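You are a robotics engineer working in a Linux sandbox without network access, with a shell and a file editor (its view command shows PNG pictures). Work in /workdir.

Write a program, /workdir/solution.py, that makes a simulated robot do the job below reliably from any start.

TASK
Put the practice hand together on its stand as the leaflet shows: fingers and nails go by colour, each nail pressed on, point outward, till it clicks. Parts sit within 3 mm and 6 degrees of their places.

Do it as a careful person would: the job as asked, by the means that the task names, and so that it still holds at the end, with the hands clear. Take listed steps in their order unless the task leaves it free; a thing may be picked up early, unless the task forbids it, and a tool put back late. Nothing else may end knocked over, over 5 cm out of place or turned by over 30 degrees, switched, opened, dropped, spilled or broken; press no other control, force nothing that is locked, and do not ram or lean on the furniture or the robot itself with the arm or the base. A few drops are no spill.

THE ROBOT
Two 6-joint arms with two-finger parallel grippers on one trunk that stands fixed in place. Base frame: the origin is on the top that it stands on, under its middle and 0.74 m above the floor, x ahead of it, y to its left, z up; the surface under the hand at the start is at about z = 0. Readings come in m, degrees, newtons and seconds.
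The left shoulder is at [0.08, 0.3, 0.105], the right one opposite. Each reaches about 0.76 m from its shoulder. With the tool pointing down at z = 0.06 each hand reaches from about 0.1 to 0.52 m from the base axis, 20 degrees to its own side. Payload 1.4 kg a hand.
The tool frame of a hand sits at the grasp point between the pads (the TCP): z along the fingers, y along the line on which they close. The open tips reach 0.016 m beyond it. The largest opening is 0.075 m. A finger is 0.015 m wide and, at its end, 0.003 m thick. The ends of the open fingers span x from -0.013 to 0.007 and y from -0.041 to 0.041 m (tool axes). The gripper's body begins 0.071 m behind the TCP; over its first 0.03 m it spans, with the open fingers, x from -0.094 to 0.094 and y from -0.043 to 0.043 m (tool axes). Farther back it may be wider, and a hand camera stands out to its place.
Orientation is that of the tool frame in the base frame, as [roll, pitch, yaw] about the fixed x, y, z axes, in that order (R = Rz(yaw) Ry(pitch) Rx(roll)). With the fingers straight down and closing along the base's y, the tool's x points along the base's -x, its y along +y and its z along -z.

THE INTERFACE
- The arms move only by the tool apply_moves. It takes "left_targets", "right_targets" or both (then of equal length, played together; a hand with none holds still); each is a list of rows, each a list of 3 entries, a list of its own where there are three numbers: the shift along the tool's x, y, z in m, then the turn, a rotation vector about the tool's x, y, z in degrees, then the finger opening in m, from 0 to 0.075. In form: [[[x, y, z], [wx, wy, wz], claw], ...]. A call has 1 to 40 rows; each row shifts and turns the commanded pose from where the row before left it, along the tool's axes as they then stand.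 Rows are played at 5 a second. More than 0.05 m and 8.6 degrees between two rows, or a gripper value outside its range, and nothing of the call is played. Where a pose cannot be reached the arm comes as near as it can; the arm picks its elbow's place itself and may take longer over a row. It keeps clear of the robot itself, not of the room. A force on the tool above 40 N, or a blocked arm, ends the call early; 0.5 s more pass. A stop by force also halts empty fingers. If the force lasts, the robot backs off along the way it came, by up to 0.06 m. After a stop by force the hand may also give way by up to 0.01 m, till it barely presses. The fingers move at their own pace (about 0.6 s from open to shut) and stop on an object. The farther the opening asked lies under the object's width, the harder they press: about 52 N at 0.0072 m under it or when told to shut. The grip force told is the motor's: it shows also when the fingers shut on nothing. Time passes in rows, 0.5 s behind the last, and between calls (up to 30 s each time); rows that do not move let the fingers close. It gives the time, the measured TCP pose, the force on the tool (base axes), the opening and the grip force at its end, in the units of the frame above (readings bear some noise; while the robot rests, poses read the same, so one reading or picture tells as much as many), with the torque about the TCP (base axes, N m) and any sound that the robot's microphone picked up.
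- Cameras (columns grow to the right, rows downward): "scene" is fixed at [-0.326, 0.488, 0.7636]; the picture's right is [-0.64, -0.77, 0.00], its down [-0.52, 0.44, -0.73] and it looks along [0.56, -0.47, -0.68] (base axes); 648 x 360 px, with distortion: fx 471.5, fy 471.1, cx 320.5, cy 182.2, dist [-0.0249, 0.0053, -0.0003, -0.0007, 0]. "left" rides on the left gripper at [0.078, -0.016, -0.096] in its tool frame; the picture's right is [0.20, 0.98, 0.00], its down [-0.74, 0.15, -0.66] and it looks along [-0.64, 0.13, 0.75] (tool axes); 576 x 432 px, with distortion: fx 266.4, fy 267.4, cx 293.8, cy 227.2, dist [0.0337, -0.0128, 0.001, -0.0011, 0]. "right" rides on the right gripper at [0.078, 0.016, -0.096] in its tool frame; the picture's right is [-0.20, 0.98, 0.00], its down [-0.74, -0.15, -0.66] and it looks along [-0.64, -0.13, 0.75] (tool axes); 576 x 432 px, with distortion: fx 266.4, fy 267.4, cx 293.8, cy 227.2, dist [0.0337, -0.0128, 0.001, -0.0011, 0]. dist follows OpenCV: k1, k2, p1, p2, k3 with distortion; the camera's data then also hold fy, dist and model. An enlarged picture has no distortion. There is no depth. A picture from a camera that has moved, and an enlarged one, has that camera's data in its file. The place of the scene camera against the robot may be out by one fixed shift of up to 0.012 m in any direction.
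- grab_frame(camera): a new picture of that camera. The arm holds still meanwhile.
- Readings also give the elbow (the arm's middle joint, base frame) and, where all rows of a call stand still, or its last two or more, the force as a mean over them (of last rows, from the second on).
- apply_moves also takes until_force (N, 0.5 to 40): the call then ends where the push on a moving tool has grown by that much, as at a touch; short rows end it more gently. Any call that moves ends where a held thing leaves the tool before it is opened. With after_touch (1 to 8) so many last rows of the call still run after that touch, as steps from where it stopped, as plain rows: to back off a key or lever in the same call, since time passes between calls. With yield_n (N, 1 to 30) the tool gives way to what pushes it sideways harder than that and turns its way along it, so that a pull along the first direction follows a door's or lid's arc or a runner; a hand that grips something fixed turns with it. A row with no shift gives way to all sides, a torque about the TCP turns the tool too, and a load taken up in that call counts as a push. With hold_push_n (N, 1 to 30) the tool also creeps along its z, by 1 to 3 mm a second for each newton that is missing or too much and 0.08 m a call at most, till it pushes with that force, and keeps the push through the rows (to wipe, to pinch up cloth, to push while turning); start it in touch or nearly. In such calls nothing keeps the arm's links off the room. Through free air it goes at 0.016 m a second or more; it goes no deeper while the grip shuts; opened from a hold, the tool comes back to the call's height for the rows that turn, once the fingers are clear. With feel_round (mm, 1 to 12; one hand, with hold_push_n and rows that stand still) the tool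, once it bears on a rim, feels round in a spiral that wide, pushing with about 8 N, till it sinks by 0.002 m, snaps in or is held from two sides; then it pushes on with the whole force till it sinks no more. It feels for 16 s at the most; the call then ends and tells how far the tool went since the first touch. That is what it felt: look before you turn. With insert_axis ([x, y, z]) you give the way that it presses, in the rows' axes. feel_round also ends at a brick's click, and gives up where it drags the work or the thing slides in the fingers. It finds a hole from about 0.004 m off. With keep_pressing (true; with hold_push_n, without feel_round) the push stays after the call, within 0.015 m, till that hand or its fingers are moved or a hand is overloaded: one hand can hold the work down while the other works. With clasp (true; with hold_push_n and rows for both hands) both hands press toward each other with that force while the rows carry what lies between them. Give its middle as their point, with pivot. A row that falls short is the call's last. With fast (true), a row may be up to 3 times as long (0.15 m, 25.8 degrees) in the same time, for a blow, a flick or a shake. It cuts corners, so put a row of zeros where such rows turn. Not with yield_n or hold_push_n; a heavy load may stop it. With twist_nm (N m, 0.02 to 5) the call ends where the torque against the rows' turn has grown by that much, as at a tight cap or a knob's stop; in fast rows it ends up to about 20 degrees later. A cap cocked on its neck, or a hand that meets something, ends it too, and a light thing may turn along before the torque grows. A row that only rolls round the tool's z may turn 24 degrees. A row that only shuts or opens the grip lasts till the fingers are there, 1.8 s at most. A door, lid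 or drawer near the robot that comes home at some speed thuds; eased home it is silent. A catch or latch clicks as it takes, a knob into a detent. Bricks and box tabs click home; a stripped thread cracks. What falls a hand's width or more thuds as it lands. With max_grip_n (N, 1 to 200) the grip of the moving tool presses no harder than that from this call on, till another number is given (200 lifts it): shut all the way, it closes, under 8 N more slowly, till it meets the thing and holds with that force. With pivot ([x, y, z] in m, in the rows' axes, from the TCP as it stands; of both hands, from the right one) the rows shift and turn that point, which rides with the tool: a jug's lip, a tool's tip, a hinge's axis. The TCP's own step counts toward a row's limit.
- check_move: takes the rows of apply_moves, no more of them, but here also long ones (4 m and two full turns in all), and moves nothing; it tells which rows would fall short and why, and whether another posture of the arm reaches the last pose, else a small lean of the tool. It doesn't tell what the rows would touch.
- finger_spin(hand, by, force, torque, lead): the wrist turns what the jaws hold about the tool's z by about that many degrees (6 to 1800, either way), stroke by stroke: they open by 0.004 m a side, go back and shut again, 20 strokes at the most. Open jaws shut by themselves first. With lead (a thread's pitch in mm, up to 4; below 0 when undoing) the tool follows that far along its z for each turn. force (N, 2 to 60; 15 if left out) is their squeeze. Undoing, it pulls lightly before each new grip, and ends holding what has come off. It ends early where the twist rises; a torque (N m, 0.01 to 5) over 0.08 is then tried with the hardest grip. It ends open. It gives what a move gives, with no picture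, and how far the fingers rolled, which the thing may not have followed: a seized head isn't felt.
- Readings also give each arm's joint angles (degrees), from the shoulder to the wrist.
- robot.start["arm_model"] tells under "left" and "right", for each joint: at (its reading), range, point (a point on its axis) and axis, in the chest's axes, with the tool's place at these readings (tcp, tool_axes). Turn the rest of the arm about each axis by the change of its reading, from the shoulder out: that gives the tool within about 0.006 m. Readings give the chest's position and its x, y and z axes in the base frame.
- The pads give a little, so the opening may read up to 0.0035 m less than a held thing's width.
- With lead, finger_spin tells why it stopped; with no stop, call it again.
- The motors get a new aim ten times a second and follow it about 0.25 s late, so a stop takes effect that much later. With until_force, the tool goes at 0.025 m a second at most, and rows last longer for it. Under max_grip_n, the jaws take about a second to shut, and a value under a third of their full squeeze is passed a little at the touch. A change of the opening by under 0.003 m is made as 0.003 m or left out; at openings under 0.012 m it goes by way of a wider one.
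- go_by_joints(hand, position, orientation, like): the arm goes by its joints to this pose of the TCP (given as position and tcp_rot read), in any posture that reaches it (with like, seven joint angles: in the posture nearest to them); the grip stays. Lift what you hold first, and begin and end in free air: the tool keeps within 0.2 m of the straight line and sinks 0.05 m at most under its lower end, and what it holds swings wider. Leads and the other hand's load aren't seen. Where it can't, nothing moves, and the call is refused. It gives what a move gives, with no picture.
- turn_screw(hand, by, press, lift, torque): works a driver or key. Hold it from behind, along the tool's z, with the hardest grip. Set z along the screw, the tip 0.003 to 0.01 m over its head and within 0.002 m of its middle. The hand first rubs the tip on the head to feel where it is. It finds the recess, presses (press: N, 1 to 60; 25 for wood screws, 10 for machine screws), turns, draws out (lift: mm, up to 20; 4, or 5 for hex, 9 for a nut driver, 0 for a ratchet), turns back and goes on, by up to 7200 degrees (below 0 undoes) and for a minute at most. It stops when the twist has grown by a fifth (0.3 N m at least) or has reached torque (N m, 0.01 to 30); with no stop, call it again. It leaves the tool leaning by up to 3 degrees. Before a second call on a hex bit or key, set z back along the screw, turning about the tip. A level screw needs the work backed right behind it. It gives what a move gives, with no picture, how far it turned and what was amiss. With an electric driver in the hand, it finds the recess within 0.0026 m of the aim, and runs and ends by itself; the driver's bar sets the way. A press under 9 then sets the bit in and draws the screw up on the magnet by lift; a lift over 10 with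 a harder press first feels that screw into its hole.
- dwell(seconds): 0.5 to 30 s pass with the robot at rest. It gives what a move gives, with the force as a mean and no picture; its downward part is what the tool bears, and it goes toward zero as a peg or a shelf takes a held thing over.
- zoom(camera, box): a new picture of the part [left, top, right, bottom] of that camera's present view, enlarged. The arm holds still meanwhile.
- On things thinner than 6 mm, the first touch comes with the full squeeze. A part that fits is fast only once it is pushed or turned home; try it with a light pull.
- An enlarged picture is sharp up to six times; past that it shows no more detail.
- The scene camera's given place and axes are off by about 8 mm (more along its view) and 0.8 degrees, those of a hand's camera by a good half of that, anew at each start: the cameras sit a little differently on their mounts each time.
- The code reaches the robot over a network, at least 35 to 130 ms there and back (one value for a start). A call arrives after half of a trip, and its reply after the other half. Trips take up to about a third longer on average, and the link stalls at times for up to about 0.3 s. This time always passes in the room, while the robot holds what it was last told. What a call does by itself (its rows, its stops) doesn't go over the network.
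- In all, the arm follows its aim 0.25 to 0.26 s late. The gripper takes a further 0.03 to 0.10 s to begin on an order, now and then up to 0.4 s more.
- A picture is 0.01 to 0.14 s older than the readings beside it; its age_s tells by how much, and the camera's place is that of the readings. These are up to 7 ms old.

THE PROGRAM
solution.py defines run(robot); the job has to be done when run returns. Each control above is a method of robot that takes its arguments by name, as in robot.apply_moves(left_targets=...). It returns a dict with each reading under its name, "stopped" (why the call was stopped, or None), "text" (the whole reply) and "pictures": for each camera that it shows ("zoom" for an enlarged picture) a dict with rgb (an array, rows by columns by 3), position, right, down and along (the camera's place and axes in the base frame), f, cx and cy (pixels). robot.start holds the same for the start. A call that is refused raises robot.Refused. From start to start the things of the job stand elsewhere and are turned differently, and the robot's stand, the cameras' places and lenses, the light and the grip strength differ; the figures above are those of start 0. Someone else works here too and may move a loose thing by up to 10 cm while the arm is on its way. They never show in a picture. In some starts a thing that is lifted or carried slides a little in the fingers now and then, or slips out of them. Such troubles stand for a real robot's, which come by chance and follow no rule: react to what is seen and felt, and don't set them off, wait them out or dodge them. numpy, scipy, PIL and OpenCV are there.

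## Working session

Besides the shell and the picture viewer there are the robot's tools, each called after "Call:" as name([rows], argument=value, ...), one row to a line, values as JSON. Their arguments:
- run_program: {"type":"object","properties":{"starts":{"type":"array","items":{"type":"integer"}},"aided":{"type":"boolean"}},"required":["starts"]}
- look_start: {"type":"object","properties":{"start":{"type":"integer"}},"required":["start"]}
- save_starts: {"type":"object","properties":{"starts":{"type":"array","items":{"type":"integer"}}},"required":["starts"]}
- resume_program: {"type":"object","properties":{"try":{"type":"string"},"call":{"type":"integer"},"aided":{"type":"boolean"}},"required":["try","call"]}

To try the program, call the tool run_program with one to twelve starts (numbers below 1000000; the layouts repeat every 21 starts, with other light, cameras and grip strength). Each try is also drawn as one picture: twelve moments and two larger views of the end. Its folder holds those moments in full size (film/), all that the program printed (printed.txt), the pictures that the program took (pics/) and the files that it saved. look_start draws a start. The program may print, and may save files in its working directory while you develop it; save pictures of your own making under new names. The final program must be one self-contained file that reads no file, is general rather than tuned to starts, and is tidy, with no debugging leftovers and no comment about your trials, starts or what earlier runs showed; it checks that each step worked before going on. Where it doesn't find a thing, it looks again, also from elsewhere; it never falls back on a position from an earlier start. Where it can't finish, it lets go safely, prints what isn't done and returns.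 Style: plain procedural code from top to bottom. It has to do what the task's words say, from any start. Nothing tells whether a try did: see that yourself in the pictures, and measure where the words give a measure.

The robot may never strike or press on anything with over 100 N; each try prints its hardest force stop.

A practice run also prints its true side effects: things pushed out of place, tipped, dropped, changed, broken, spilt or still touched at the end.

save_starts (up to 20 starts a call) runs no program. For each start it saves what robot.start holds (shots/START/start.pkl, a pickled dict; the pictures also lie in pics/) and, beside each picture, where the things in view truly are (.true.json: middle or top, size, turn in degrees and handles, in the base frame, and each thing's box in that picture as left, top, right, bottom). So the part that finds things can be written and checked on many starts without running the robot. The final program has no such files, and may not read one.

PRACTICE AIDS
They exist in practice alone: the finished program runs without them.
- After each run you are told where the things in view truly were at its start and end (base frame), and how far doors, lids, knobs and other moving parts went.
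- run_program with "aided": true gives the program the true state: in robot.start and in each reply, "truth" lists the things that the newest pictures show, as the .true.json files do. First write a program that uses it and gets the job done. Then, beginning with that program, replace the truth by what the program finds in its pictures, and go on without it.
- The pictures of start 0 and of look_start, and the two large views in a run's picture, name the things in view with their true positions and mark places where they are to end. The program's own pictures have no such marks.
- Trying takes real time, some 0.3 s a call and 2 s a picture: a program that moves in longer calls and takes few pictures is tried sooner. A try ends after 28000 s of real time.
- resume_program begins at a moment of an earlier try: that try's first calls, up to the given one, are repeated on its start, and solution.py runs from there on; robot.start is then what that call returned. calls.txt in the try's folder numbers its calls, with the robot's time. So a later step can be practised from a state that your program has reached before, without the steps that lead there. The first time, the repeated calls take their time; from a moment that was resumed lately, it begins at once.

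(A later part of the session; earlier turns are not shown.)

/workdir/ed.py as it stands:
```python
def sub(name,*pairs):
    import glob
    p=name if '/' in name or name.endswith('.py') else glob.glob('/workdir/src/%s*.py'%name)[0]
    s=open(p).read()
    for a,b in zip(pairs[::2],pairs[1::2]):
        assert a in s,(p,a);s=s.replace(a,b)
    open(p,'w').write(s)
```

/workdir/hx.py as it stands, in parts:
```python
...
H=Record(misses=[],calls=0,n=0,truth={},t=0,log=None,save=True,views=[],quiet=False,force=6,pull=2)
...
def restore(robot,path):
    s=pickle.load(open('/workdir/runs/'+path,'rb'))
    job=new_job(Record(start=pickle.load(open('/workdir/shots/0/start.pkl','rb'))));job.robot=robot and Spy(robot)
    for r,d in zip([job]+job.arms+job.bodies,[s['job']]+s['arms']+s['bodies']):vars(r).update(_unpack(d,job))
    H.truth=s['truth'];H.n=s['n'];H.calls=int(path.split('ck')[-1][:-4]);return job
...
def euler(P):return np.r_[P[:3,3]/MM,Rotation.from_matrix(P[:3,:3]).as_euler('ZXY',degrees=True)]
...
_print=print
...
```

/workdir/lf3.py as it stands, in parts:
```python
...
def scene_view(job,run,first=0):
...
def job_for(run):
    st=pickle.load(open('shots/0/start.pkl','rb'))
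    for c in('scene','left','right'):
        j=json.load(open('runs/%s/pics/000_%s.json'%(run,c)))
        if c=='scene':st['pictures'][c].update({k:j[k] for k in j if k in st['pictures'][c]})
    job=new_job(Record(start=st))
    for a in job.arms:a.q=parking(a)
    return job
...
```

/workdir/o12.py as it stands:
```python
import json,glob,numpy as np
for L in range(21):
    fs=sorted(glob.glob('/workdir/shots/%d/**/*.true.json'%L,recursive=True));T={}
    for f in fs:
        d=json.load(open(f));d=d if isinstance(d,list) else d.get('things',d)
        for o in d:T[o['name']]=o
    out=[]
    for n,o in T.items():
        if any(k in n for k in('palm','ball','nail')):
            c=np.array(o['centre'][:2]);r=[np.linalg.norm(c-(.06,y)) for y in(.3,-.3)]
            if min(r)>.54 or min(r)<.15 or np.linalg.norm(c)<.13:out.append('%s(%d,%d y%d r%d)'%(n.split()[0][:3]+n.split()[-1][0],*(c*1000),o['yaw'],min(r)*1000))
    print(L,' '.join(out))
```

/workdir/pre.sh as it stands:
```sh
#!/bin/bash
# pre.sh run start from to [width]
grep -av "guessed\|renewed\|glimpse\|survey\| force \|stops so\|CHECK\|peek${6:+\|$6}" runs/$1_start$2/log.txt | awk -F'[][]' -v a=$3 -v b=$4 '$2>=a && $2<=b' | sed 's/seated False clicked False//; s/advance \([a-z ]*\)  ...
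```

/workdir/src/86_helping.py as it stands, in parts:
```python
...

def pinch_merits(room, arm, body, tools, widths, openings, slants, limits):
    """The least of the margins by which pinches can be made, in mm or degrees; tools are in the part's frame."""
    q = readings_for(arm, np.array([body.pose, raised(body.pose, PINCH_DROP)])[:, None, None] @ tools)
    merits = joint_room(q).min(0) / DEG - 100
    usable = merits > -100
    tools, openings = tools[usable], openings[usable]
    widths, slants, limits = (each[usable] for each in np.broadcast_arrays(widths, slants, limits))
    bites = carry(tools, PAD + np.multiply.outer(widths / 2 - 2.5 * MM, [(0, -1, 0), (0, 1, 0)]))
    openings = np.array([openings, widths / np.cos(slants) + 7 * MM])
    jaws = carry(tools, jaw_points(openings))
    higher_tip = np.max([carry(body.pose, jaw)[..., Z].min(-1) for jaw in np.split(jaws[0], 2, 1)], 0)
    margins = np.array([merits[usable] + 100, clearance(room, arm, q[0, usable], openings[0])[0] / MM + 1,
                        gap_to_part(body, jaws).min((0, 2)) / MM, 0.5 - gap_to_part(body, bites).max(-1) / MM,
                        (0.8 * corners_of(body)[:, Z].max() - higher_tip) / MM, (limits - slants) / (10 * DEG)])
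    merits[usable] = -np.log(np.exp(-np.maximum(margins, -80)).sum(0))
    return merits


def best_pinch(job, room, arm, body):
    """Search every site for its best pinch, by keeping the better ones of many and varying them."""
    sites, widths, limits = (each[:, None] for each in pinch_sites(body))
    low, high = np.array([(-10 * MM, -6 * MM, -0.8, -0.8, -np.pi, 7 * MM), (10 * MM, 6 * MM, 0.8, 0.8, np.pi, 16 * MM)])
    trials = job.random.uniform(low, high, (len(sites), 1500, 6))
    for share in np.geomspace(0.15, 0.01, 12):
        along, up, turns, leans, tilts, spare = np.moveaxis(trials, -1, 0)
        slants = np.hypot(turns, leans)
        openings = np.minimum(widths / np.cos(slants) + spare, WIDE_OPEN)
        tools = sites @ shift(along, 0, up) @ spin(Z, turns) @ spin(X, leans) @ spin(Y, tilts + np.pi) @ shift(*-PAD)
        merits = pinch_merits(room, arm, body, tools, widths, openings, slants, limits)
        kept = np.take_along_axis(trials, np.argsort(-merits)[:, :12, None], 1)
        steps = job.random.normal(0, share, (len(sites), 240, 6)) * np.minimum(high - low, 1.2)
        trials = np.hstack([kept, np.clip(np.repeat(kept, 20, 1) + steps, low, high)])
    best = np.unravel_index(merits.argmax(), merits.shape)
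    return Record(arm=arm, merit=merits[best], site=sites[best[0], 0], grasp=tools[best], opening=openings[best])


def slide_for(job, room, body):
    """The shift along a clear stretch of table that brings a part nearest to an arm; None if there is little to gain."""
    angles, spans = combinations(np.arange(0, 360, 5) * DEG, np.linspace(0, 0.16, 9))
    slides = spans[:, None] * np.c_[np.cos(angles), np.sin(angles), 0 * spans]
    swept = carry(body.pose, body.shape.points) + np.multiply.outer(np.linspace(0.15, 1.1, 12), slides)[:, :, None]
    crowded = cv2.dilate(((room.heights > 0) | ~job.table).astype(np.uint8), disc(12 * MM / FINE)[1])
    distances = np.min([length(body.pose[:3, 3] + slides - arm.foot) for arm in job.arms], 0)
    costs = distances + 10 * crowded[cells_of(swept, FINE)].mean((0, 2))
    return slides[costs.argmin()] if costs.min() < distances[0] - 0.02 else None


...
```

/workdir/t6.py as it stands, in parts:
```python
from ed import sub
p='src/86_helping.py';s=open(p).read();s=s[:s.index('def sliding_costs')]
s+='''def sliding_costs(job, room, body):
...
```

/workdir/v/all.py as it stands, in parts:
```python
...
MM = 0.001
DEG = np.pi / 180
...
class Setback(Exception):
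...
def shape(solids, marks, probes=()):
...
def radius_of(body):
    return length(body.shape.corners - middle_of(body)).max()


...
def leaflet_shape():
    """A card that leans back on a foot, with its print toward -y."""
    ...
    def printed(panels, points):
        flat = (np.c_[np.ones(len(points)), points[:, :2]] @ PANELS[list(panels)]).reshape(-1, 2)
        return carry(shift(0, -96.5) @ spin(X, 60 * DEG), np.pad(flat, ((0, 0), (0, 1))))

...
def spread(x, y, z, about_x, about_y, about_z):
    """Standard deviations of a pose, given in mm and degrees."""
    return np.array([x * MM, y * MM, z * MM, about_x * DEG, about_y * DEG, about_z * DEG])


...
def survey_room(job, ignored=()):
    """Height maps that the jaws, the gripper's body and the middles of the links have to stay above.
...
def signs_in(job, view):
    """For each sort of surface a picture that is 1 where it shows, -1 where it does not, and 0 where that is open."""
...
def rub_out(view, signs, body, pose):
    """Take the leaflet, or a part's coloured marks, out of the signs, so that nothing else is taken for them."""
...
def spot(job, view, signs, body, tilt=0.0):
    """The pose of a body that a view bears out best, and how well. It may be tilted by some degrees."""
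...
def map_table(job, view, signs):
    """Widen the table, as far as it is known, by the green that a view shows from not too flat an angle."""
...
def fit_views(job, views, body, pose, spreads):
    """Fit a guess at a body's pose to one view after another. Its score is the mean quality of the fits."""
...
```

View /workdir/v/a.png

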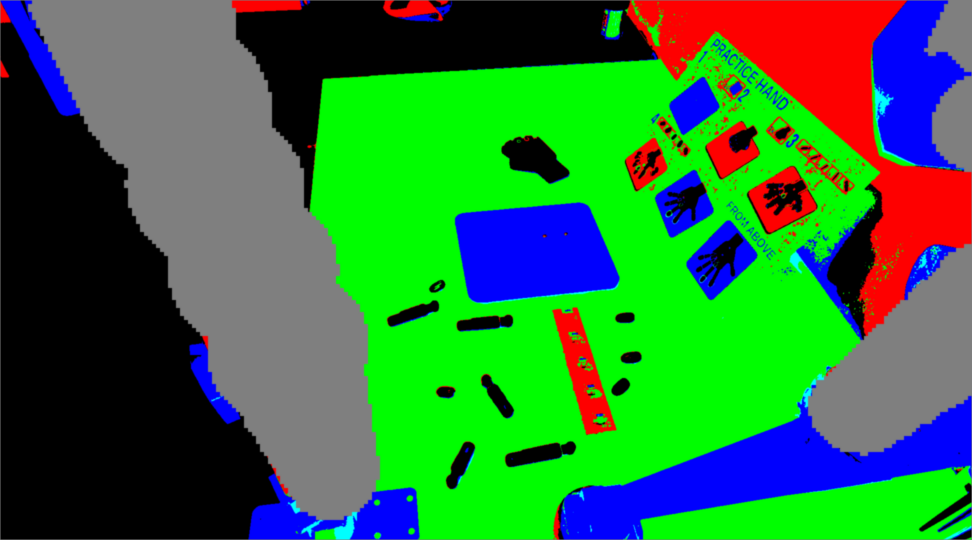

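```bash
cd /workdir; cat > lf4.py <<'EOF'
from lf3 import *
import re
H.log=open('/dev/null','w');H.save=False;H.quiet=True
for run in sorted(os.listdir('runs')):
    if run[:3] not in('043','049') or not os.path.exists('runs/%s/log.txt'%run):continue
    try:job=job_for(run);view=scene_view(job,run)
    except Exception as e:continue
    signs=signs_in(job,view);map_table(job,view,signs);out=[]
    for var in range(2):
        job.leaflet.shape=leaflet_shape()
        if var:job.leaflet.shape.probes[1].sort='dark';job.leaflet.shape.probes[1].sign=-1
        pose,score=spot(job,view,signs,job.leaflet);b=job.leaflet
        g=fit_views(job,[view],b,pose,spread(3,3,.5,1,1,4)*(1+5*radius_of(b)))
        out.append('%.2f %s %s %s'%(score,euler(pose)[[0,1,3]].round(),g.sound,g.fit and '%.2f'%g.fit.match))
    hx._print(run,' | '.join(out))
EOF
python3 lf4.py
```

```text
043_start462 0.90 [624. 208. -87.] True 0.97 | 0.95 [621. 215. -86.] True 0.97
043_start463 0.73 [ 594. -344.  177.] True 0.99 | 1.00 [ 593. -338.  176.] True 0.99
043_start464 0.40 [-108. -380.   54.] False 0.16 | 1.00 [ 443. -376. -177.] True 1.00
043_start465 0.91 [604.  -9. -87.] True 0.84 | 0.94 [601.  -9. -88.] True 0.84
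043_start466 0.93 [ 546. -239. -176.] True 0.99 | 0.99 [ 546. -238. -176.] True 0.99
043_start467 0.24 [684. 210. -20.] False 0.23 | 0.74 [541. 126. -85.] True 0.60
043_start468 0.48 [ 428. -379. -177.] True 0.81 | 0.99 [ 428. -377. -176.] True 0.81
043_start469 0.95 [ 588. -338.  173.] True 0.99 | 1.00 [ 583. -333.  172.] True 0.99
043_start470 0.70 [635. 267. -84.] True 0.96 | 0.96 [631. 273. -85.] True 0.97
043_start471 0.73 [ 604.  -10. -133.] True 0.99 | 1.00 [ 601.   -8. -132.] True 0.99
043_start472 0.15 [687. 666.  63.] False 0.11 | 0.46 [ 180. -246. -107.] False 0.19
043_start473 0.50 [655. 143. -94.] True 0.98 | 1.00 [651. 144. -91.] True 0.98
049_start474 0.32 [703. 105. -29.] False 0.18 | 0.56 [ 381.   76. -104.] False 0.21
049_start475 0.70 [483.  19. -45.] True 0.99 | 0.99 [482.  13. -46.] True 1.00
049_start476 0.99 [ 534. -333. -169.] True 0.99 | 1.00 [ 526. -330. -170.] True 0.99
049_start478 0.33 [ 248. -424.  -47.] False 0.09 | 1.00 [ 526. -326. -173.] True 1.00
049_start479 0.82 [546.  64. -42.] True 0.99 | 1.00 [546.  59. -43.] True 0.99
049_start480 0.59 [609. -65. -85.] True 0.99 | 1.00 [601. -63. -85.] True 0.99
049_start481 0.30 [ 177. -604.  -43.] False None | 0.54 [  52.  -32. -104.] False 0.14
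049_start482 0.35 [572. -76. -86.] True 0.56 | 0.54 [ 68. 280. -24.] False 0.13
049_start490 0.30 [ 598. -460.  -78.] False None | 1.00 [ 590. -345.  171.] True 0.98
049_start492 0.93 [ 650.    9. -132.] True 1.00 | 1.00 [ 649.   10. -132.] True 1.00
049_start494 0.32 [787. 374.  77.] False None | 0.49 [126. 533. -84.] False 0.19
```

```bash
cd /workdir; python3 - <<'EOF'
from ed import sub
sub('20', '''("bright", 1, printed(range(6)''', '''("dark", -1, printed(range(6)''')
sub('75', '''    if score > 0.4:
        rub_out(view, signs, body, pose)''', '''    if score > 0.4 and body.parent:
        rub_out(view, signs, body, pose)''')
EOF
grep -a "yellow nail" runs/049_start479/log.txt | grep -av "fit \|glimpse" | head -8 | cut -c1-170; grep -a "pinch" runs/049_start479/log.txt | head -8 | cut -c1-150; python3 o12.py | head -30
```

```text
[581] examine yellow nail True 3.29 lead 0.34 [ 720.2 -335.2    3.2  109.3  -22.3    2.6] T [ 718. -337.    6.] yaw 110 tilt 24
[581] advance yellow nail [-339.   -95.6  -15.8  -22.    11.5  -45.5] seated False clicked False T [ 718. -337.    6.] yaw 110 tilt 24
[581] SETBACK the yellow nail is out of reach
[581] advance yellow nail [-339.   -95.6  -15.8  -22.    11.5  -45.5] seated False clicked False T [ 718. -337.    6.] yaw 110 tilt 24
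[581] SETBACK the yellow nail is out of reach
[581] advance yellow nail [-339.   -95.6  -15.8  -22.    11.5  -45.5] seated False clicked False T [ 718. -337.    6.] yaw 110 tilt 24
[581] SETBACK the yellow nail is out of reach
[581] advance yellow nail [-339.   -95.6  -15.8  -22.    11.5  -45.5] seated False clicked False T [ 718. -337.    6.] yaw 110 tilt 24
[581] pinch right merit -1.4 opening 35 [   5.6    0.6   14.3    7.2   -0.8 -161.3] [[1.6 0.  5.6]]
[581] pinch right merit -1.2 opening 38 [   5.7    1.2   13.6 -154.3   -4.1  148.5] [[ 1.8 -0.   5. ]]
[581] pinch right merit -1.2 opening 38 [   5.7    1.1   13.3 -154.3   -4.8  148.2] [[ 1.7 -0.   4.6]]
[581] pinch right merit -1.2 opening 38 [   5.7    1.1   13.3 -154.7   -4.8  147.9] [[ 1.6 -0.   4.7]]
[581] pinch right merit -1.3 opening 37 [   5.9    1.2   14.2 -157.5   -2.6  148.4] [[ 2.  -0.   5.5]]
[581] pinch right merit -1.4 opening 40 [   5.7    1.3   14.1 -154.7   -3.4  148.5] [[ 1.8 -0.   5.4]]
[581] pinch right merit -1.2 opening 39 [   6.1    1.2   13.6 -154.5   -4.5  147.9] [[ 2.1 -0.   4.9]]
[581] pinch right merit -1.3 opening 39 [   5.9    1.1   13.6 -153.7   -4.9  148.4] [[ 1.9 -0.   5. ]]
0 redt(146,213 y160 r122)
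1 prap(712,81 y-6 r687) redt(40,122 y-101 r179) gref(92,-14 y-22 r287)
2 prap(744,-133 y49 r704)
3 bluf(169,-258 y102 r116)
4 prap(752,102 y-128 r719) gref(81,156 y78 r145) yeln(90,78 y5 r224)
5 yelf(125,-2 y89 r305) purf(55,-113 y59 r187)
6 prap(736,-2 y46 r738) redt(150,-210 y40 r127) yeln(86,0 y163 r301)
7 prap(720,-30 y-162 r713) redt(40,78 y95 r222) gref(142,179 y-53 r146)
8 gref(144,-245 y21 r100) bluf(81,-20 y10 r280)
9 gref(-26,116 y-40 r203)
10 gref(29,-118 y86 r184) yeln(205,-319 y170 r146)
11 gref(208,-314 y154 r148)
12 redt(142,-277 y-2 r85)
13 redt(679,-539 y129 r663) gref(569,-578 y-88 r579) yeln(616,-529 y-162 r601)
14 prap(749,90 y-125 r720) gref(98,55 y-92 r247)
15 prap(753,42 y115 r739)
16 prap(749,-74 y-65 r725) gref(114,40 y5 r265)
17 yeln(718,-337 y110 r659) blun(599,-219 y-139 r545)
18 bluf(151,-243 y83 r107)
19 
20 
```

View /workdir/runs/049_start479/film.png

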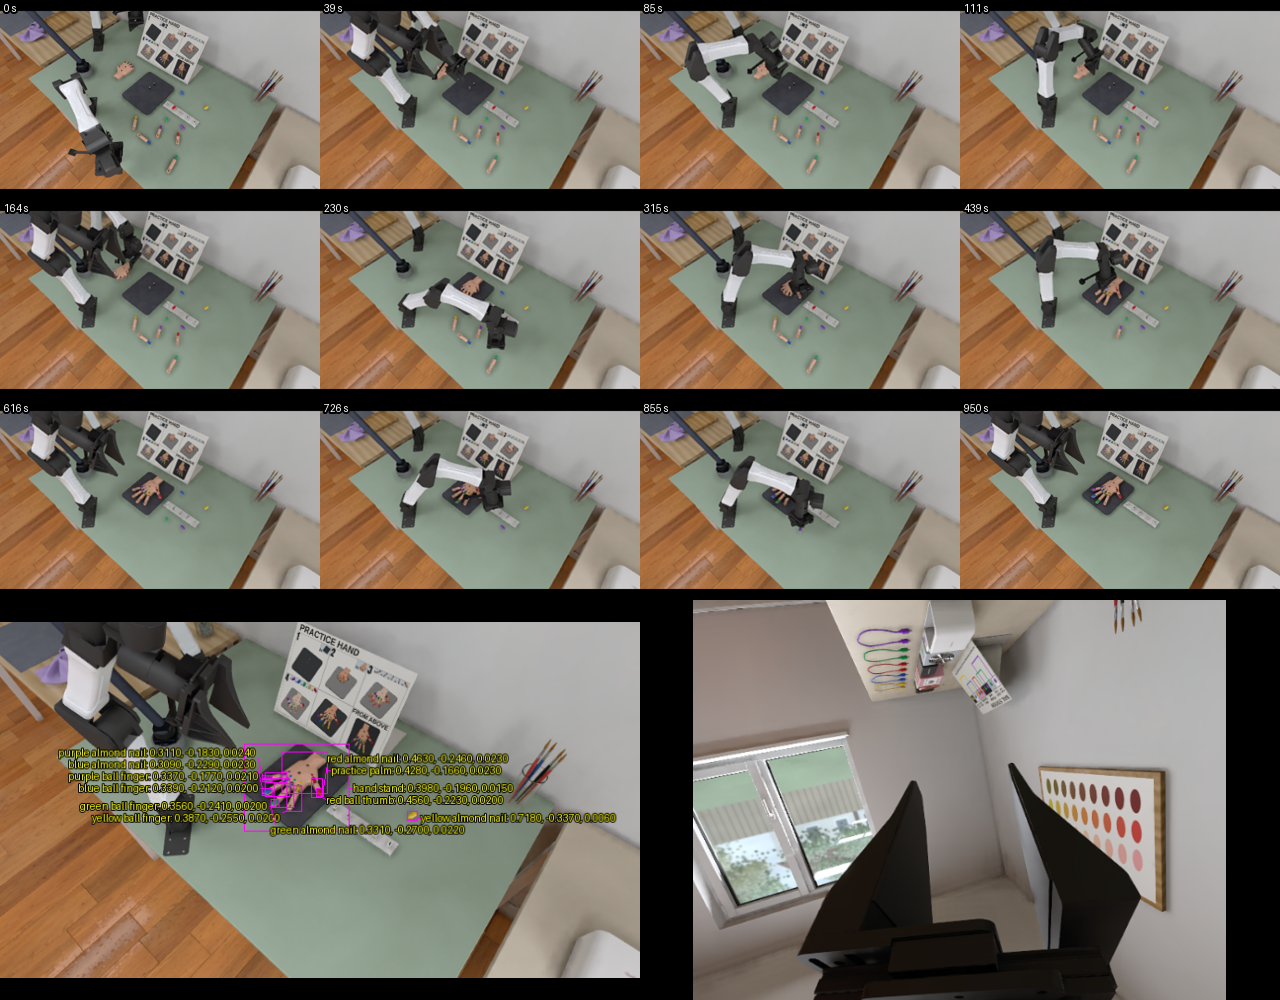

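```bash
cd /workdir; ls runs/049_start479/ck*.pkl | tr '\n' ' '; cat > p6.py <<'EOF'
from hx import *
import hx
H.log=open('/dev/null','w')
job=restore(None,sys.argv[1]);body=[b for b in job.parts if b.name==sys.argv[2]][0]
room=survey_room(job,[body]);P=hx._print
P(euler(body.pose))
import inspect
src=open('src/86_helping.py').read()
src=src[src.index('def pinch_merits'):src.index('def best_pinch')].replace("    return merits","    H.m=np.full((6,)+merits.shape,np.nan);H.m[:,usable]=margins\n    return merits")
exec(src,vars(hx))
src=open('src/86_helping.py').read()
src=src[src.index('def best_pinch'):src.index('def slide_for')].replace("    best = np.unravel","    for s in range(len(sites)):\n        k=merits[s].argmax();_print(arm.side,s,'%.1f'%merits[s,k],H.m[:,s,k],'turn %d lean %d tilt %d open %d'%(turns[s,k]/DEG,leans[s,k]/DEG,tilts[s,k]/DEG,openings[s,k]/MM))\n    best = np.unravel")
exec(src,vars(hx))
for arm in job.arms:
    if arm.side[0] in sys.argv[3]:hx.best_pinch(job,room,arm,body)
EOF
python3 p6.py 049_start479/$(ls runs/049_start479 | grep ^ck | sort -k1.3n | tail -1) "yellow nail" r; cat src/30_arm.py
```

```text
runs/049_start479/ck125.pkl runs/049_start479/ck224.pkl runs/049_start479/ck273.pkl runs/049_start479/ck315.pkl runs/049_start479/ck356.pkl runs/049_start479/ck393.pkl runs/049_start479/ck442.pkl runs/049_start479/ck448.pkl runs/049_start479/ck504.pkl runs/049_start479/ck581.pkl runs/049_start479/ck63.pkl runs/049_start479/ck664.pkl runs/049_start479/ck678.pkl runs/049_start479/ck679.pkl [ 720.1 -334.9    5.3  109.6  -23.3    2.8]
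right 0 -1.7 [ 1.3 -0.9  3.4 -0.9  2.4  2.6] turn 8 lean 2 tilt 29 open 38
right 1 -1.2 [ 3.2 -0.1  5.  -0.5  5.1  0.8] turn 27 lean -3 tilt -31 open 38
right 2 -2.7 [ 0.   0.8  0.6  0.7  2.4 -2.5] turn 39 lean 5 tilt 14 open 31
right 3 -1.7 [ 1.1  1.   2.2 -0.3  6.4 -1.2] turn -26 lean -5 tilt -25 open 29
right 4 -2.5 [ 0.2  0.3 -0.6  0.6  8.6 -2.2] turn 40 lean 8 tilt 10 open 13
right 5 -1.7 [ 4.5  2.4 -0.5  1.4  6.4 -1.2] turn 23 lean -22 tilt -11 open 11
right 6 -4.8 [ 0.3 -3.9  1.2 -1.9 -3.9 -2.8] turn 27 lean 32 tilt 106 open 23
right 7 -4.0 [ 0.7 -2.9  2.7  0.2 -2.9 -2.7] turn 37 lean -19 tilt -105 open 23

# ---------------------------------------------------------------- arm model

UPPER_ARM = 0.264
FOREARM = (0.245, 0.06)
WRIST = 0.074
SHOULDER_OUT = 0.02
SHOULDER_HEIGHT = 0.105
FLANGE = spin(Y, np.pi / 2) @ shift(0.044, 0, 0.1663)
JOINT_LOW = np.array([-140, -22, 29, -84, -82, -114]) * DEG
JOINT_HIGH = np.array([140, 105, 142, 84, 82, 114]) * DEG
JOINT_RESERVE = 3 * DEG
LOOKOUT = np.array([0, -10, 70, 80, 0, 0]) * DEG
PERCH = np.array([0, -10, 48, 80, 0, 0]) * DEG
DOWN = spin(Y, np.pi)
LINK_RADIUS = 0.05
STIFFNESS = np.array([80, 80, 80, 10, 10, 10])
MASSES = (1.47, 0.98, 0.47, 0.40, 0.5)
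# By joint: its give per N m of load, the play that the load takes up, the play that it trails by,
# how far its aim usually leads it, the band round that in which friction holds it, and the spread
# of its fixed and of its passing error.
GIVE = np.array([0, 0.05, 0, 0.37, 0.38, 0]) * DEG
LOADED_PLAY = np.array([0, 0, 0, 0.1, 0.12, 0]) * DEG
TRAILING_PLAY = np.array([0.17, 0.03, 0.02, 0.02, 0.05, 0.03]) * DEG
USUAL_LEAD = np.array([0, -0.1, -0.3, 0.2, 0, 0]) * DEG
FRICTION_BAND = np.array([0.2, 0.55, 0.35, 0.3, 0.37, 0.29]) * DEG
BIAS_SPREAD = np.array([0.7, 0.8, 0.9, 2.5, 1.8, 2.5]) * DEG
SLACK_SPREAD = np.array([0.06, 0.04, 0.05, 0.1, 0.1, 0.2]) * DEG
USUAL_FOOTING = np.array([0, 0, -1.2 * MM, 0, -0.74 * DEG, 0])
FOOTING_SPREAD = np.array([15 * MM, 2.5 * MM, 3 * MM, 0.4 * DEG, 0.4 * DEG, 0])


def links(base, q):
    """The frames of shoulder, elbow, wrist, neck and tool at joint angles q (... x 6)."""
    q = np.moveaxis(np.asarray(q), -1, 0)
    shoulder = base @ spin(Z, q[0]) @ shift(SHOULDER_OUT) @ spin(Y, q[1])
    elbow = shoulder @ shift(z=UPPER_ARM) @ spin(Y, q[2] - np.pi / 2)
    wrist = elbow @ shift(FOREARM[0], 0, FOREARM[1]) @ spin(Y, q[3])
    neck = wrist @ shift(WRIST) @ spin(Z, -q[4])
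    return shoulder, elbow, wrist, neck, neck @ spin(X, q[5]) @ FLANGE


def joints_for(base, tool):
    """Joint angles that put the tool at a pose, or at each of many; NaN where it is too far."""
    neck = inverse(base) @ tool @ inverse(FLANGE)
    out = neck[..., :3, 3]
    swing = np.arctan2(out[..., Y], out[..., X])
    axes = spin(Z, -swing) @ neck
    pitch = np.arctan2(-axes[..., 2, 0], axes[..., 0, 0])
    pitch = np.where(pitch < -np.pi / 2, pitch + 2 * np.pi, pitch)
    radius = length(out[..., :2]) - SHOULDER_OUT - WRIST * np.cos(pitch)
    height = out[..., Z] + WRIST * np.sin(pitch)
    forearm = np.hypot(*FOREARM)
    cosine = (radius ** 2 + height ** 2 - UPPER_ARM ** 2 - forearm ** 2) / (2 * UPPER_ARM * forearm)
    bend = np.where(np.abs(cosine) < 1, np.arccos(np.clip(cosine, -1, 1)), np.nan)
    lean = np.arctan2(radius, height) - np.arctan2(forearm * np.sin(bend), UPPER_ARM + forearm * np.cos(bend))
    elbow = bend + np.arctan2(FOREARM[1], FOREARM[0])
    return np.stack([swing, lean, elbow, pitch + np.pi / 2 - lean - elbow,
                     np.arcsin(np.clip(-axes[..., 1, 0], -1, 1)),
                     np.arctan2(-axes[..., 1, 2], axes[..., 1, 1])], -1)


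def joint_room(q):
    """How far the tightest joint is from its limit; below zero beyond it."""
    return np.nan_to_num(np.minimum(q - JOINT_LOW, JOINT_HIGH - q).min(-1), nan=-1.0)


def droop(base, q):
    """How far each joint gives under the arm's own weight."""
    shoulder, elbow, wrist, neck, tool = links(base, q)
    places = [pose[..., :3, 3] for pose in (shoulder, elbow, wrist, neck)]
    middles = [(places[0] + places[1]) / 2, (places[1] + places[2]) / 2, 0.2 * places[2] + 0.8 * places[3],
               places[3] + 0.01 * tool[..., :3, Z], places[3] + 0.08 * tool[..., :3, Z]]
    axes = [shoulder[..., :3, Y]] * 3 + [-neck[..., :3, Z]]
    torques = np.zeros(np.shape(q))
    for joint, (place, axis) in enumerate(zip(places, axes)):
        lever = sum(mass * (middle - place) for mass, middle in zip(MASSES[joint:], middles[joint:]))
        torques[..., joint + 1] = (np.cross(lever, (0, 0, -9.81)) * axis).sum(-1)
    return GIVE * torques + LOADED_PLAY * np.tanh(torques / 0.05)


def joint_errors(arm, q, errors):
    """True minus read joint angles. An arm's errors are six biases, six slacks and a nudge of its base."""
    return errors[..., :6] + errors[..., 6:12] + droop(arm.base, q) + TRAILING_PLAY * arm.play


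def true_links(arm, q, errors=None):
    """Where an arm's links truly are when its joints read q."""
    errors = arm.errors if errors is None else errors
    return links(nudged(arm.base, errors[..., 12:]), q + joint_errors(arm, q, errors))


def tool_pose(arm, errors=None):
    return true_links(arm, arm.q, errors)[-1]


def readings_for(arm, tool):
    """What the joints have to read for the tool truly to be at a pose."""
    q = joints_for(nudged(arm.base, arm.errors[12:]), tool)
    return q - joint_errors(arm, q, arm.errors)
```

```bash
cd /workdir; ./pre.sh 049 490 60 900 150 "fit " | head -90
```

```text
[157] examine stand True 0.57 lead 0.57 [544.8 -28.7 -0. -1.1 -0.2 -0.4] T [545. -30. 15.] yaw 0 tilt 0
[166] examine palm True 0.74 lead 0.74 [713.5 -33.2 1.8 -162. -0.3 0.8] T [720. -30. 11.] yaw -162 tilt 0
[166] adv T [720. -30. 11.] yaw -162 tilt 0
[166] pinch right merit 0.1 opening 11 [46. 51.3 20.2 66.1 22.5 -148.1] [[41. 47. 13.3]]
[166] drag right [-10.5 -119.5 0.] [10.3 -16.7 32.7 121.3 44.2 144.] T [720. -30. 11.] yaw -162 tilt 0
[188] pressed T [720. -30. 11.] yaw -162 tilt 0 [718.6 -25.9 14.6]
[194] dragged T [708. -62. 10.] yaw -161 tilt 0 [699.2 -112.9 12.8]
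[200] examine stand False 0.30 lead 0.01 [545.8 -28.2 -0. 1.5 -0.4 0.2] T [545. -30. 15.] yaw 0 tilt 0
[207] examine stand False 0.47 lead 0.02 [544.6 -28.5 0. 1. -0.3 0.2] T [545. -30. 15.] yaw 0 tilt 0
[216] examine stand False 0.68 lead 0.13 [542.8 -28.2 -0.2 0.1 0.3 -0.] T [545. -30. 15.] yaw 0 tilt 0
[222] examine stand True 0.76 lead 0.16 [543.1 -29.1 -0.3 0.1 0.2 0.1] T [545. -30. 15.] yaw 0 tilt 0
[230] examine palm False 0.05 lead 0.02 [702.7 -89.2 2.7 142. -12.4 0.4] T [708. -62. 11.] yaw -161 tilt 0
[240] examine palm True 0.63 lead 0.64 [703. -65.9 -1. -160.6 -0.4 0.1] T [708. -62. 11.] yaw -161 tilt 0
[240] adv T [708. -62. 11.] yaw -161 tilt 0
[240] pinch right merit 0.1 opening 22 [30.3 60.8 17.6 56.3 18.6 -151.4] [[25.2 57.6 10.2]]
[240] drag right [-0. -80. 0.] [9. 20.2 33.8 114. 38.3 146.1] T [708. -62. 11.] yaw -161 tilt 0
[269] pressed T [708. -62. 11.] yaw -161 tilt 0 [718.4 -94.8 15.6]
[273] dragged T [705. -75. 11.] yaw -163 tilt 0 [708.3 -117.3 13.9]
[280] examine stand False 0.57 lead 0.09 [543.6 -27. -0. 0.3 -0.1 -0.3] T [545. -30. 15.] yaw 0 tilt 0
[287] examine stand True 0.64 lead 0.64 [544.8 -27.3 -0.1 -0.1 -0. -0.3] T [545. -30. 15.] yaw 0 tilt 0
[291] examine palm True 0.67 lead 0.67 [696.5 -78.6 -1.5 -163.5 -0.1 -0.2] T [705. -76. 11.] yaw -164 tilt 0
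[291] adv T [705. -76. 11.] yaw -164 tilt 0
[291] pinch right merit 0.3 opening 22 [29.9 60.8 20.6 60.2 18.1 -157.] [[25.3 58. 12.7]]
[307] SETBACK the palm is not where it was
[312] examine palm True 0.62 lead 0.62 [707.2 -81.6 1.5 -163.6 -0.1 0.9] T [705. -76. 11.] yaw -164 tilt 0
[312] adv T [705. -76. 11.] yaw -164 tilt 0
[312] pinch right merit 0.1 opening 11 [45.3 49.8 17.7 66.3 19.4 -160.5] [[41. 47.1 9.6]]
[312] drag right [-5.2 -59.8 0.] [9. 18.2 33.8 101.6 38.3 146.] T [705. -76. 11.] yaw -164 tilt 0
[330] pressed T [705. -76. 11.] yaw -164 tilt 0 [716.5 -111.3 15.6]
[334] dragged T [705. -77. 11.] yaw -164 tilt 0 [711.3 -118.5 12.7]
[342] examine stand True 0.55 lead 0.55 [555.5 -30.3 -0. -1. -0.1 -0.1] T [545. -30. 15.] yaw 0 tilt 0
[346] examine palm True 0.71 lead 0.71 [702.5 -83.7 -1.5 -164.2 0.1 -0.3] T [705. -77. 11.] yaw -164 tilt 0
[346] adv T [705. -77. 11.] yaw -164 tilt 0
[346] pinch right merit 0.1 opening 22 [29.8 59.5 20.7 60.6 20.7 -160.9] [[25.1 57.4 12.6]]
[362] SETBACK the right arm cannot reach
[364] adv T [705. -77. 11.] yaw -164 tilt 0
[364] pinch right merit 0.0 opening 12 [45.4 44. 25.3 94.8 27.3 150.5] [[41.1 47.4 17.5]]
[364] drag right [-5.2 -59.8 0.] [9.9 -19.8 33.2 105.7 41.3 143.8] T [705. -77. 11.] yaw -164 tilt 0
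[385] pressed T [705. -77. 11.] yaw -164 tilt 0 [699.3 -71.5 12.9]
[388] dragged T [704. -77. 11.] yaw -164 tilt 0 [692.6 -79.5 9.5]
[394] examine stand False 0.47 lead 0.10 [540.5 -30.1 -0. 1.1 -0.4 0.2] T [545. -30. 15.] yaw 0 tilt 0
[403] examine stand True 0.49 lead 0.49 [540.4 -30.2 -0.1 0.4 -0.5 -0.1] T [545. -30. 15.] yaw 0 tilt 0
[407] examine palm True 0.62 lead 0.62 [694. -82.2 -2.3 -163.8 -0.1 -0.8] T [704. -77. 11.] yaw -164 tilt 0
[407] adv T [704. -77. 11.] yaw -164 tilt 0
[407] pinch right merit 0.3 opening 22 [29.8 60.4 20.7 59.8 18.4 -158.7] [[25.2 57.8 12.7]]
[421] SETBACK the palm is not where it was
[425] examine palm True 0.63 lead 0.57 [697.2 -79. 0.5 -164. -0.5 -0.5] T [704. -77. 11.] yaw -164 tilt 0
[425] adv T [704. -77. 11.] yaw -164 tilt 0
[425] pinch right merit 0.2 opening 22 [29.9 60.9 19.3 58.9 17.1 -157.3] [[25.4 58.2 11.3]]
[432] SETBACK the palm is not where it was
[441] examine palm True 0.71 lead 0.71 [697.6 -81.3 -0.7 -164. 0.1 -0.2] T [704. -77. 11.] yaw -164 tilt 0
[441] adv T [704. -77. 11.] yaw -164 tilt 0
[441] pinch right merit 0.1 opening 25 [30. 61.1 23.1 59.3 17.3 -156.5] [[25.4 58.3 15.2]]
[455] SETBACK the right arm cannot reach
[457] adv T [704. -77. 11.] yaw -164 tilt 0
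[457] pinch right merit -0.0 opening 12 [45.3 43.8 25.2 93.9 27.2 149.5] [[41.1 47.4 17.4]]
[457] drag right [-15.5 -58. 0.] [9.1 19. 33.8 109.9 37.8 144.2] T [704. -77. 11.] yaw -164 tilt 0
[473] pressed T [704. -77. 11.] yaw -164 tilt 0 [712.5 -108.7 13.6]
[476] dragged T [702. -84. 11.] yaw -166 tilt 0 [699.3 -121.6 11.1]
[484] examine stand True 0.48 lead 0.48 [541.2 -31. -0. 0.4 -0.4 -0.] T [544. -30. 15.] yaw 0 tilt 0
[488] examine palm True 0.40 lead 0.40 [701.8 -91.4 3.1 -166.8 -0.2 -0.1] T [702. -84. 11.] yaw -166 tilt 0
[488] adv T [702. -84. 11.] yaw -166 tilt 0
[488] pinch right merit 0.1 opening 11 [44.9 49.5 20.6 66.8 17.8 -163.5] [[41. 47.1 12.3]]
[488] drag right [-5.2 -59.8 0.] [9.5 19. 33.5 107.4 39.9 145.2] T [702. -84. 11.] yaw -166 tilt 0
[510] pressed T [702. -84. 11.] yaw -166 tilt 0 [704.9 -115.3 14.]
[513] dragged T [701. -86. 11.] yaw -167 tilt 0 [697. -125.7 11.5]
[519] examine stand True 0.55 lead 0.55 [539.5 -29.7 -0. 0.7 -0.3 0.] T [544. -30. 15.] yaw 0 tilt 0
[523] examine palm True 0.59 lead 0.59 [698.9 -92.5 -0.6 -167.8 0.5 0.4] T [700. -87. 11.] yaw -167 tilt 0
[523] adv T [700. -87. 11.] yaw -167 tilt 0
[523] pinch right merit 0.1 opening 11 [45.1 48.9 20.4 70.2 20.7 -176.5] [[41.4 48.5 11.6]]
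[530] SETBACK the right arm cannot reach
[532] adv T [700. -87. 11.] yaw -167 tilt 0
[532] pinch right merit 0.0 opening 12 [45.1 49.4 21.6 65.1 18.2 -163.1] [[41. 47.1 13.3]]
[532] drag right [-15.5 -58. 0.] [9.8 -19.5 33.3 103.8 41.5 145.8] T [700. -87. 11.] yaw -167 tilt 0
[553] pressed T [700. -87. 11.] yaw -167 tilt 0 [697.8 -82.5 14.7]
[556] dragged T [698. -91. 11.] yaw -169 tilt 0 [684.6 -92.1 10.9]
[562] examine stand True 0.48 lead 0.48 [538.3 -30. 0. 0.1 -0.7 0.1] T [544. -30. 15.] yaw 0 tilt 0
[568] examine palm True 0.62 lead 0.62 [692.5 -97.5 -0.8 -169. 0. -0.6] T [698. -91. 11.] yaw -169 tilt 0
[568] adv T [698. -91. 11.] yaw -169 tilt 0
[568] pinch right merit 0.1 opening 22 [28.7 58.8 19. 64.1 17.2 -164.1] [[24.7 56.6 10.5]]
[582] SETBACK the right arm cannot reach
[584] adv T [698. -91. 11.] yaw -169 tilt 0
[584] pinch right merit 0.1 opening 22 [29.6 59.6 17.3 64. 20.8 -167.5] [[25.4 58.2 8.9]]
[584] drag right [-5.2 -59.8 0.] [8.4 -25.8 32.6 -148.4 -44.7 142.7] T [698. -91. 11.] yaw -169 tilt 0
[605] pressed T [698. -91. 11.] yaw -169 tilt 0 [701.7 -76. 15.8]
[608] dragged T [698. -91. 11.] yaw -169 tilt 0 [693.3 -80.4 10.1]
[614] examine stand True 0.63 lead 0.63 [541.3 -30.2 -0. 0.3 -0.5 -0.1] T [544. -30. 15.] yaw 0 tilt 0
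[618] examine palm True 0.67 lead 0.67 [692.1 -97.3 -0.5 -168.7 -0.1 -0.6] T [698. -91. 11.] yaw -169 tilt 0
[618] adv T [698. -91. 11.] yaw -169 tilt 0
[618] pinch right merit 0.1 opening 22 [28.8 58.9 22.4 64.4 17.4 -165.3] [[24.8 56.9 13.9]]
```

View /workdir/runs/049_start490/film.png

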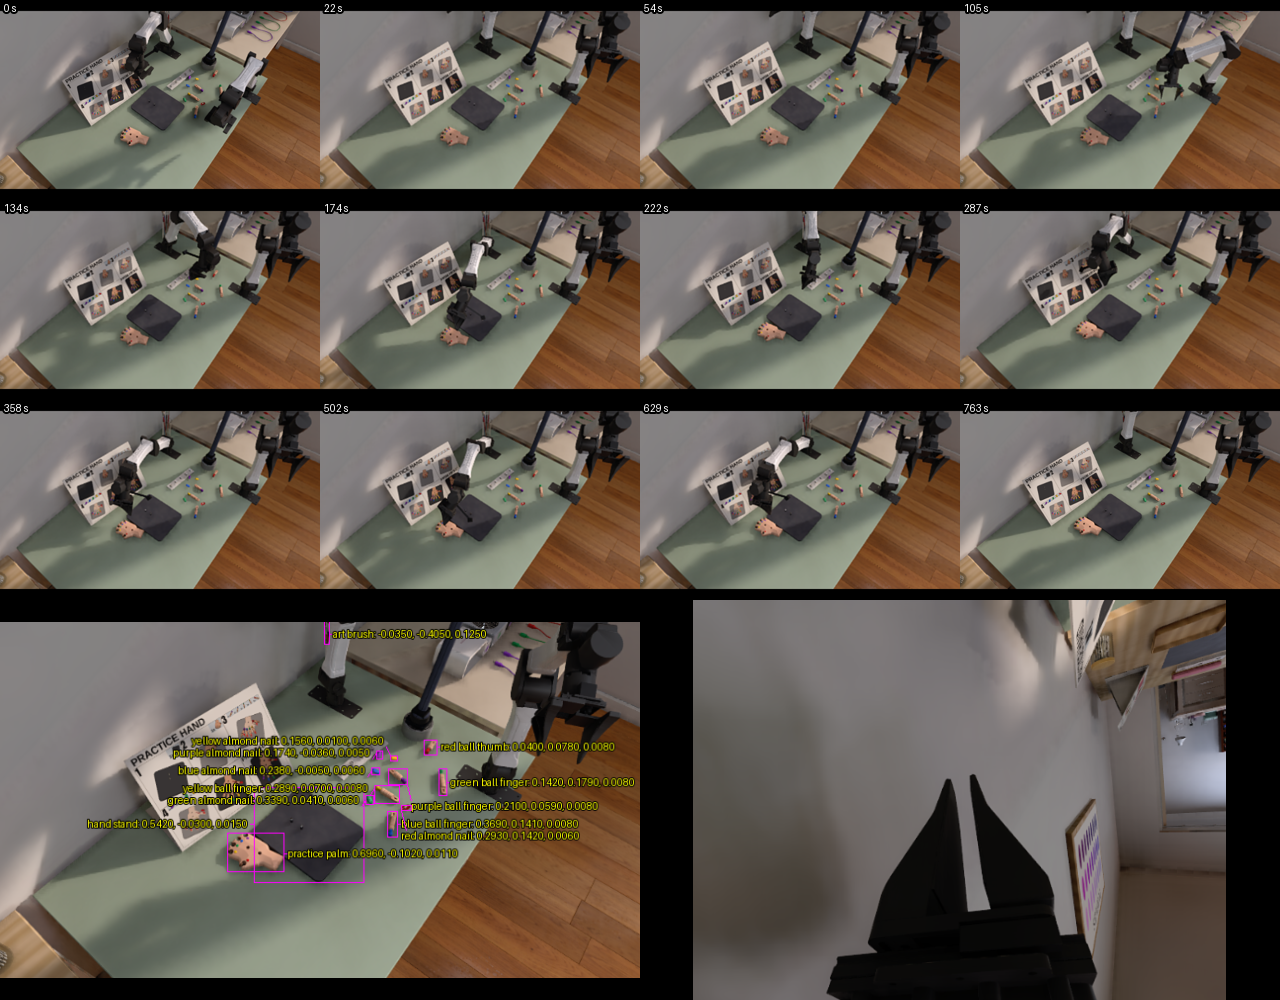

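```bash
cd /workdir; for d in runs/047_* runs/048_* runs/043_start46[3468] runs/043_start469 runs/049_start476; do echo "== $d"; awk '{print} /DONE palm|FAILED palm/{exit}' $d/log.txt | grep -a "drag\|pressed T\|pinch\|SETBACK\|DONE\|FAILED\|lifted" | sed 's/  */ /g; s/\[ /[/g; s/ tilt 0//' | cut -c1-105 | head -14; done
```

```text
== runs/047_start490
[158] drag right [-90. -107.2 0. ] [11.6 -16.7 31.6 91.5 50.9 162.2] T [720. -30. 11.] yaw -162
[165] SETBACK the palm is not where it was
[176] drag left [-80. 138.6 0. ] [5.4 -29.1 32. -117.6 -44.3 177.1] T [689. 18. 11.] yaw -166
[207] pressed T [689. 18. 10.] yaw -166 [684.5 40.1 20.5]
[213] dragged T [688. 20. 11.] yaw -165 [595.5 165. 0.6]
[230] drag left [-80. 138.6 0. ] [10.1 -19.4 32.1 -119.2 -43. -178.6] T [688. 20. 11.] yaw -165
[255] pressed T [688. 20. 10.] yaw -165 [677.8 30.6 19.8]
[261] dragged T [636. 114. 10.] yaw -167 [601. 152.9 19. ]
== runs/047_start498
[144] drag left [-113.1 113.1 0. ] [3.2 30.6 30.5 -25.6 -54. -169.4] T [753. 42. 11.] yaw 115
[168] pressed T [753. 42. 10.] yaw 115 [726.9 35.5 19.7]
[174] dragged T [726. 58. 11.] yaw 108 [605. 141.7 1.2]
[187] drag left [-113.1 113.1 0. ] [3.2 27.9 32.6 -17.1 -42.9 -160.5] T [726. 58. 11.] yaw 108
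[209] pressed T [726. 58. 10.] yaw 108 [701.5 55. 19.8]
[215] dragged T [670. 104. 11.] yaw 96 [583.3 161.8 2.7]
[251] drag left [-102.8 122.6 0. ] [-2.4 24.7 34.4 -4.3 -27.6 -172.2] T [670. 104. 11.] yaw 96
[274] pressed T [670. 104. 10.] yaw 96 [646.2 105.4 19.9]
[280] dragged T [599. 170. 10.] yaw 76 [543.9 214.5 16.2]
== runs/047_start499
[102] SETBACK neither arm can reach
[106] drag right [-107.2 -90. 0. ] [-2.2 -32.2 30.1 -12.1 58.1 157.2] T [749. -74. 11.] yaw -65
[118] pressed T [749. -74. 10.] yaw -65 [737.3 -93.2 18.5]
[123] dragged T [708. -102. 11.] yaw -66 [629.8 -175.8 -0.6]
[128] drag right [-70.7 -70.7 0. ] [-5. -30.5 31. -21.5 53.9 153.6] T [708. -102. 11.] yaw -66
[141] pressed T [708. -102. 11.] yaw -66 [694.5 -120.3 19.8]
[145] dragged T [680. -122. 10.] yaw -66 [626. -181.1 14.5]
== runs/048_start498
[103] drag left [-113.1 113.1 0. ] [4.7 30.4 31.3 175.9 51.5 141.9] T [753. 42. 11.] yaw 115
[132] pressed T [752. 42. 11.] yaw 115 [724.8 35.8 14. ]
[139] dragged T [658. 98. 10.] yaw 99 [610.1 122.6 16.4]
[145] drag left [-27.8 157.6 0. ] [-4.7 27.6 33.4 -128.7 40.1 142.9] T [658. 98. 11.] yaw 99
[159] pressed T [658. 98. 11.] yaw 99 [635.7 97.2 16.7]
[166] dragged T [643. 156. 11.] yaw 90 [622.4 170.9 15.7]
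[175] drag left [-154.5 41.4 0. ] [1.8 -12.1 34.8 -176. 31.3 147.5] T [642. 159. 11.] yaw 90
[199] pressed T [642. 159. 11.] yaw 90 [654.2 161.9 17.6]
[206] dragged T [518. 190. 11.] yaw 104 [520.8 199.6 19.3]
== runs/048_start499
[96] drag right [-107.2 -90. 0. ] [-2.1 -32. 30.4 -3.4 56.6 150.7] T [749. -74. 11.] yaw -65
[110] pressed T [749. -74. 11.] yaw -65 [734.6 -92.8 14.3]
[116] dragged T [671. -117. 10.] yaw -65 [631.4 -153.1 14.8]
== runs/048_start511
[161] drag right [-80. 138.6 0. ] [10.2 21.4 32.8 -101.8 -42.6 140.3] T [720. -30. 11.] yaw -162
[173] SETBACK the palm is not where it was
[181] drag right [-77.1 -91.9 0. ] [8.7 21.5 33.8 128.3 37.4 143.1] T [720. -30. 11.] yaw -162
[187] SETBACK the palm is not where it was
[194] drag right [-80.3 -114.7 0. ] [10.8 -17.2 32.4 98. 47.2 156.5] T [720. -30. 11.] yaw -162
[214] pressed T [719. -30. 10.] yaw -162 tilt 1 [719.9 -26.6 10.6]
[220] dragged T [663. -88. 10.] yaw -137 [641.1 -111.6 8.3]
== runs/043_start463
[120] pinch left merit 1.0 opening 12 [-59.2 6.3 18.2 -37.3 2.3 134. ] [[-54.2 2.8 10.8]]
[146] lifted T [703. 90. 30.] yaw -3 tilt 2 7.7
[206] SETBACK something is in the way of the right hand
[209] SETBACK the palm is not where it was
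[310] DONE palm TRUE off [-1. 0.3 0. 0. ]
== runs/043_start464
[164] pinch right merit 0.9 opening 12 [-59.3 6.4 22.9 -36.6 0.9 132.9] [[-54.3 2.8 15.6]]
[184] lifted T [723. -129. 28.] yaw 67 tilt 2 6.2
[283] DONE palm TRUE off [-0. -0.1 0. -0. ]
== runs/043_start466
[124] pinch left merit 2.0 opening 57 [0.3 -76.6 22.3 91.5 0.9 131.2] [[-0. -70.1 15.2]]
[144] lifted T [744. 107. 27.] yaw -127 tilt 1 40.5
[247] DONE palm TRUE off [-0.4 -1.3 0. -0. ]
== runs/043_start468
[122] pinch left merit 0.0 opening 13 [-44.6 62.5 23.5 -92.7 28.1 136.8] [[-41.3 56.7 16.7]]
[158] lifted T [733. -6. 55.] yaw 46 tilt 23 5.1000000000000005
[258] DONE palm TRUE off [-1. -0.2 0. -1. ]
== runs/043_start469
[181] pinch right merit 0.0 opening 12 [46.4 51.1 19.3 66.6 26.6 -148.5] [[40.9 47. 12.6]]
[196] SETBACK the jaws stand on the palm
[198] pinch right merit -0.1 opening 12 [46.5 49.3 21.7 -111.5 -29.9 148.6] [[41. 47.2 14.2]]
[221] SETBACK the jaws stand on the palm
[223] pinch right merit 0.0 opening 12 [46.5 51.2 19.3 66.6 27.1 -147.9] [[41. 47.1 12.7]]
[245] SETBACK the jaws stand on the palm
[247] pinch right merit 0.0 opening 12 [46.5 51.1 21.3 66. 27. -147.5] [[40.9 47. 14.7]]
[260] SETBACK the jaws stand on the palm
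[262] pinch right merit 0.0 opening 11 [46.5 51.5 22.1 65.9 26.2 -146.4] [[41. 47.2 15.6]]
[280] SETBACK the jaws stand on the palm
[281] pinch right merit 0.0 opening 11 [46.5 51.3 20. 65.8 26.5 -147. ] [[41. 47.1 13.4]]
[298] SETBACK the jaws stand on the palm
[299] pinch right merit -0.1 opening 12 [46.5 49.1 21.2 -112.3 -30.2 148.7] [[41. 47.1 13.7]]
[324] SETBACK the jaws stand on the palm
== runs/049_start476
[151] pinch left merit 2.0 opening 58 [0.1 -78.5 22.1 90.5 0.2 130.9] [[-0. -72. 15.1]]
[167] lifted T [739. 94. 28.] yaw -125 tilt 1 40.800000000000004
[293] DONE palm TRUE off [-0.3 -0.2 0. -1. ]
```

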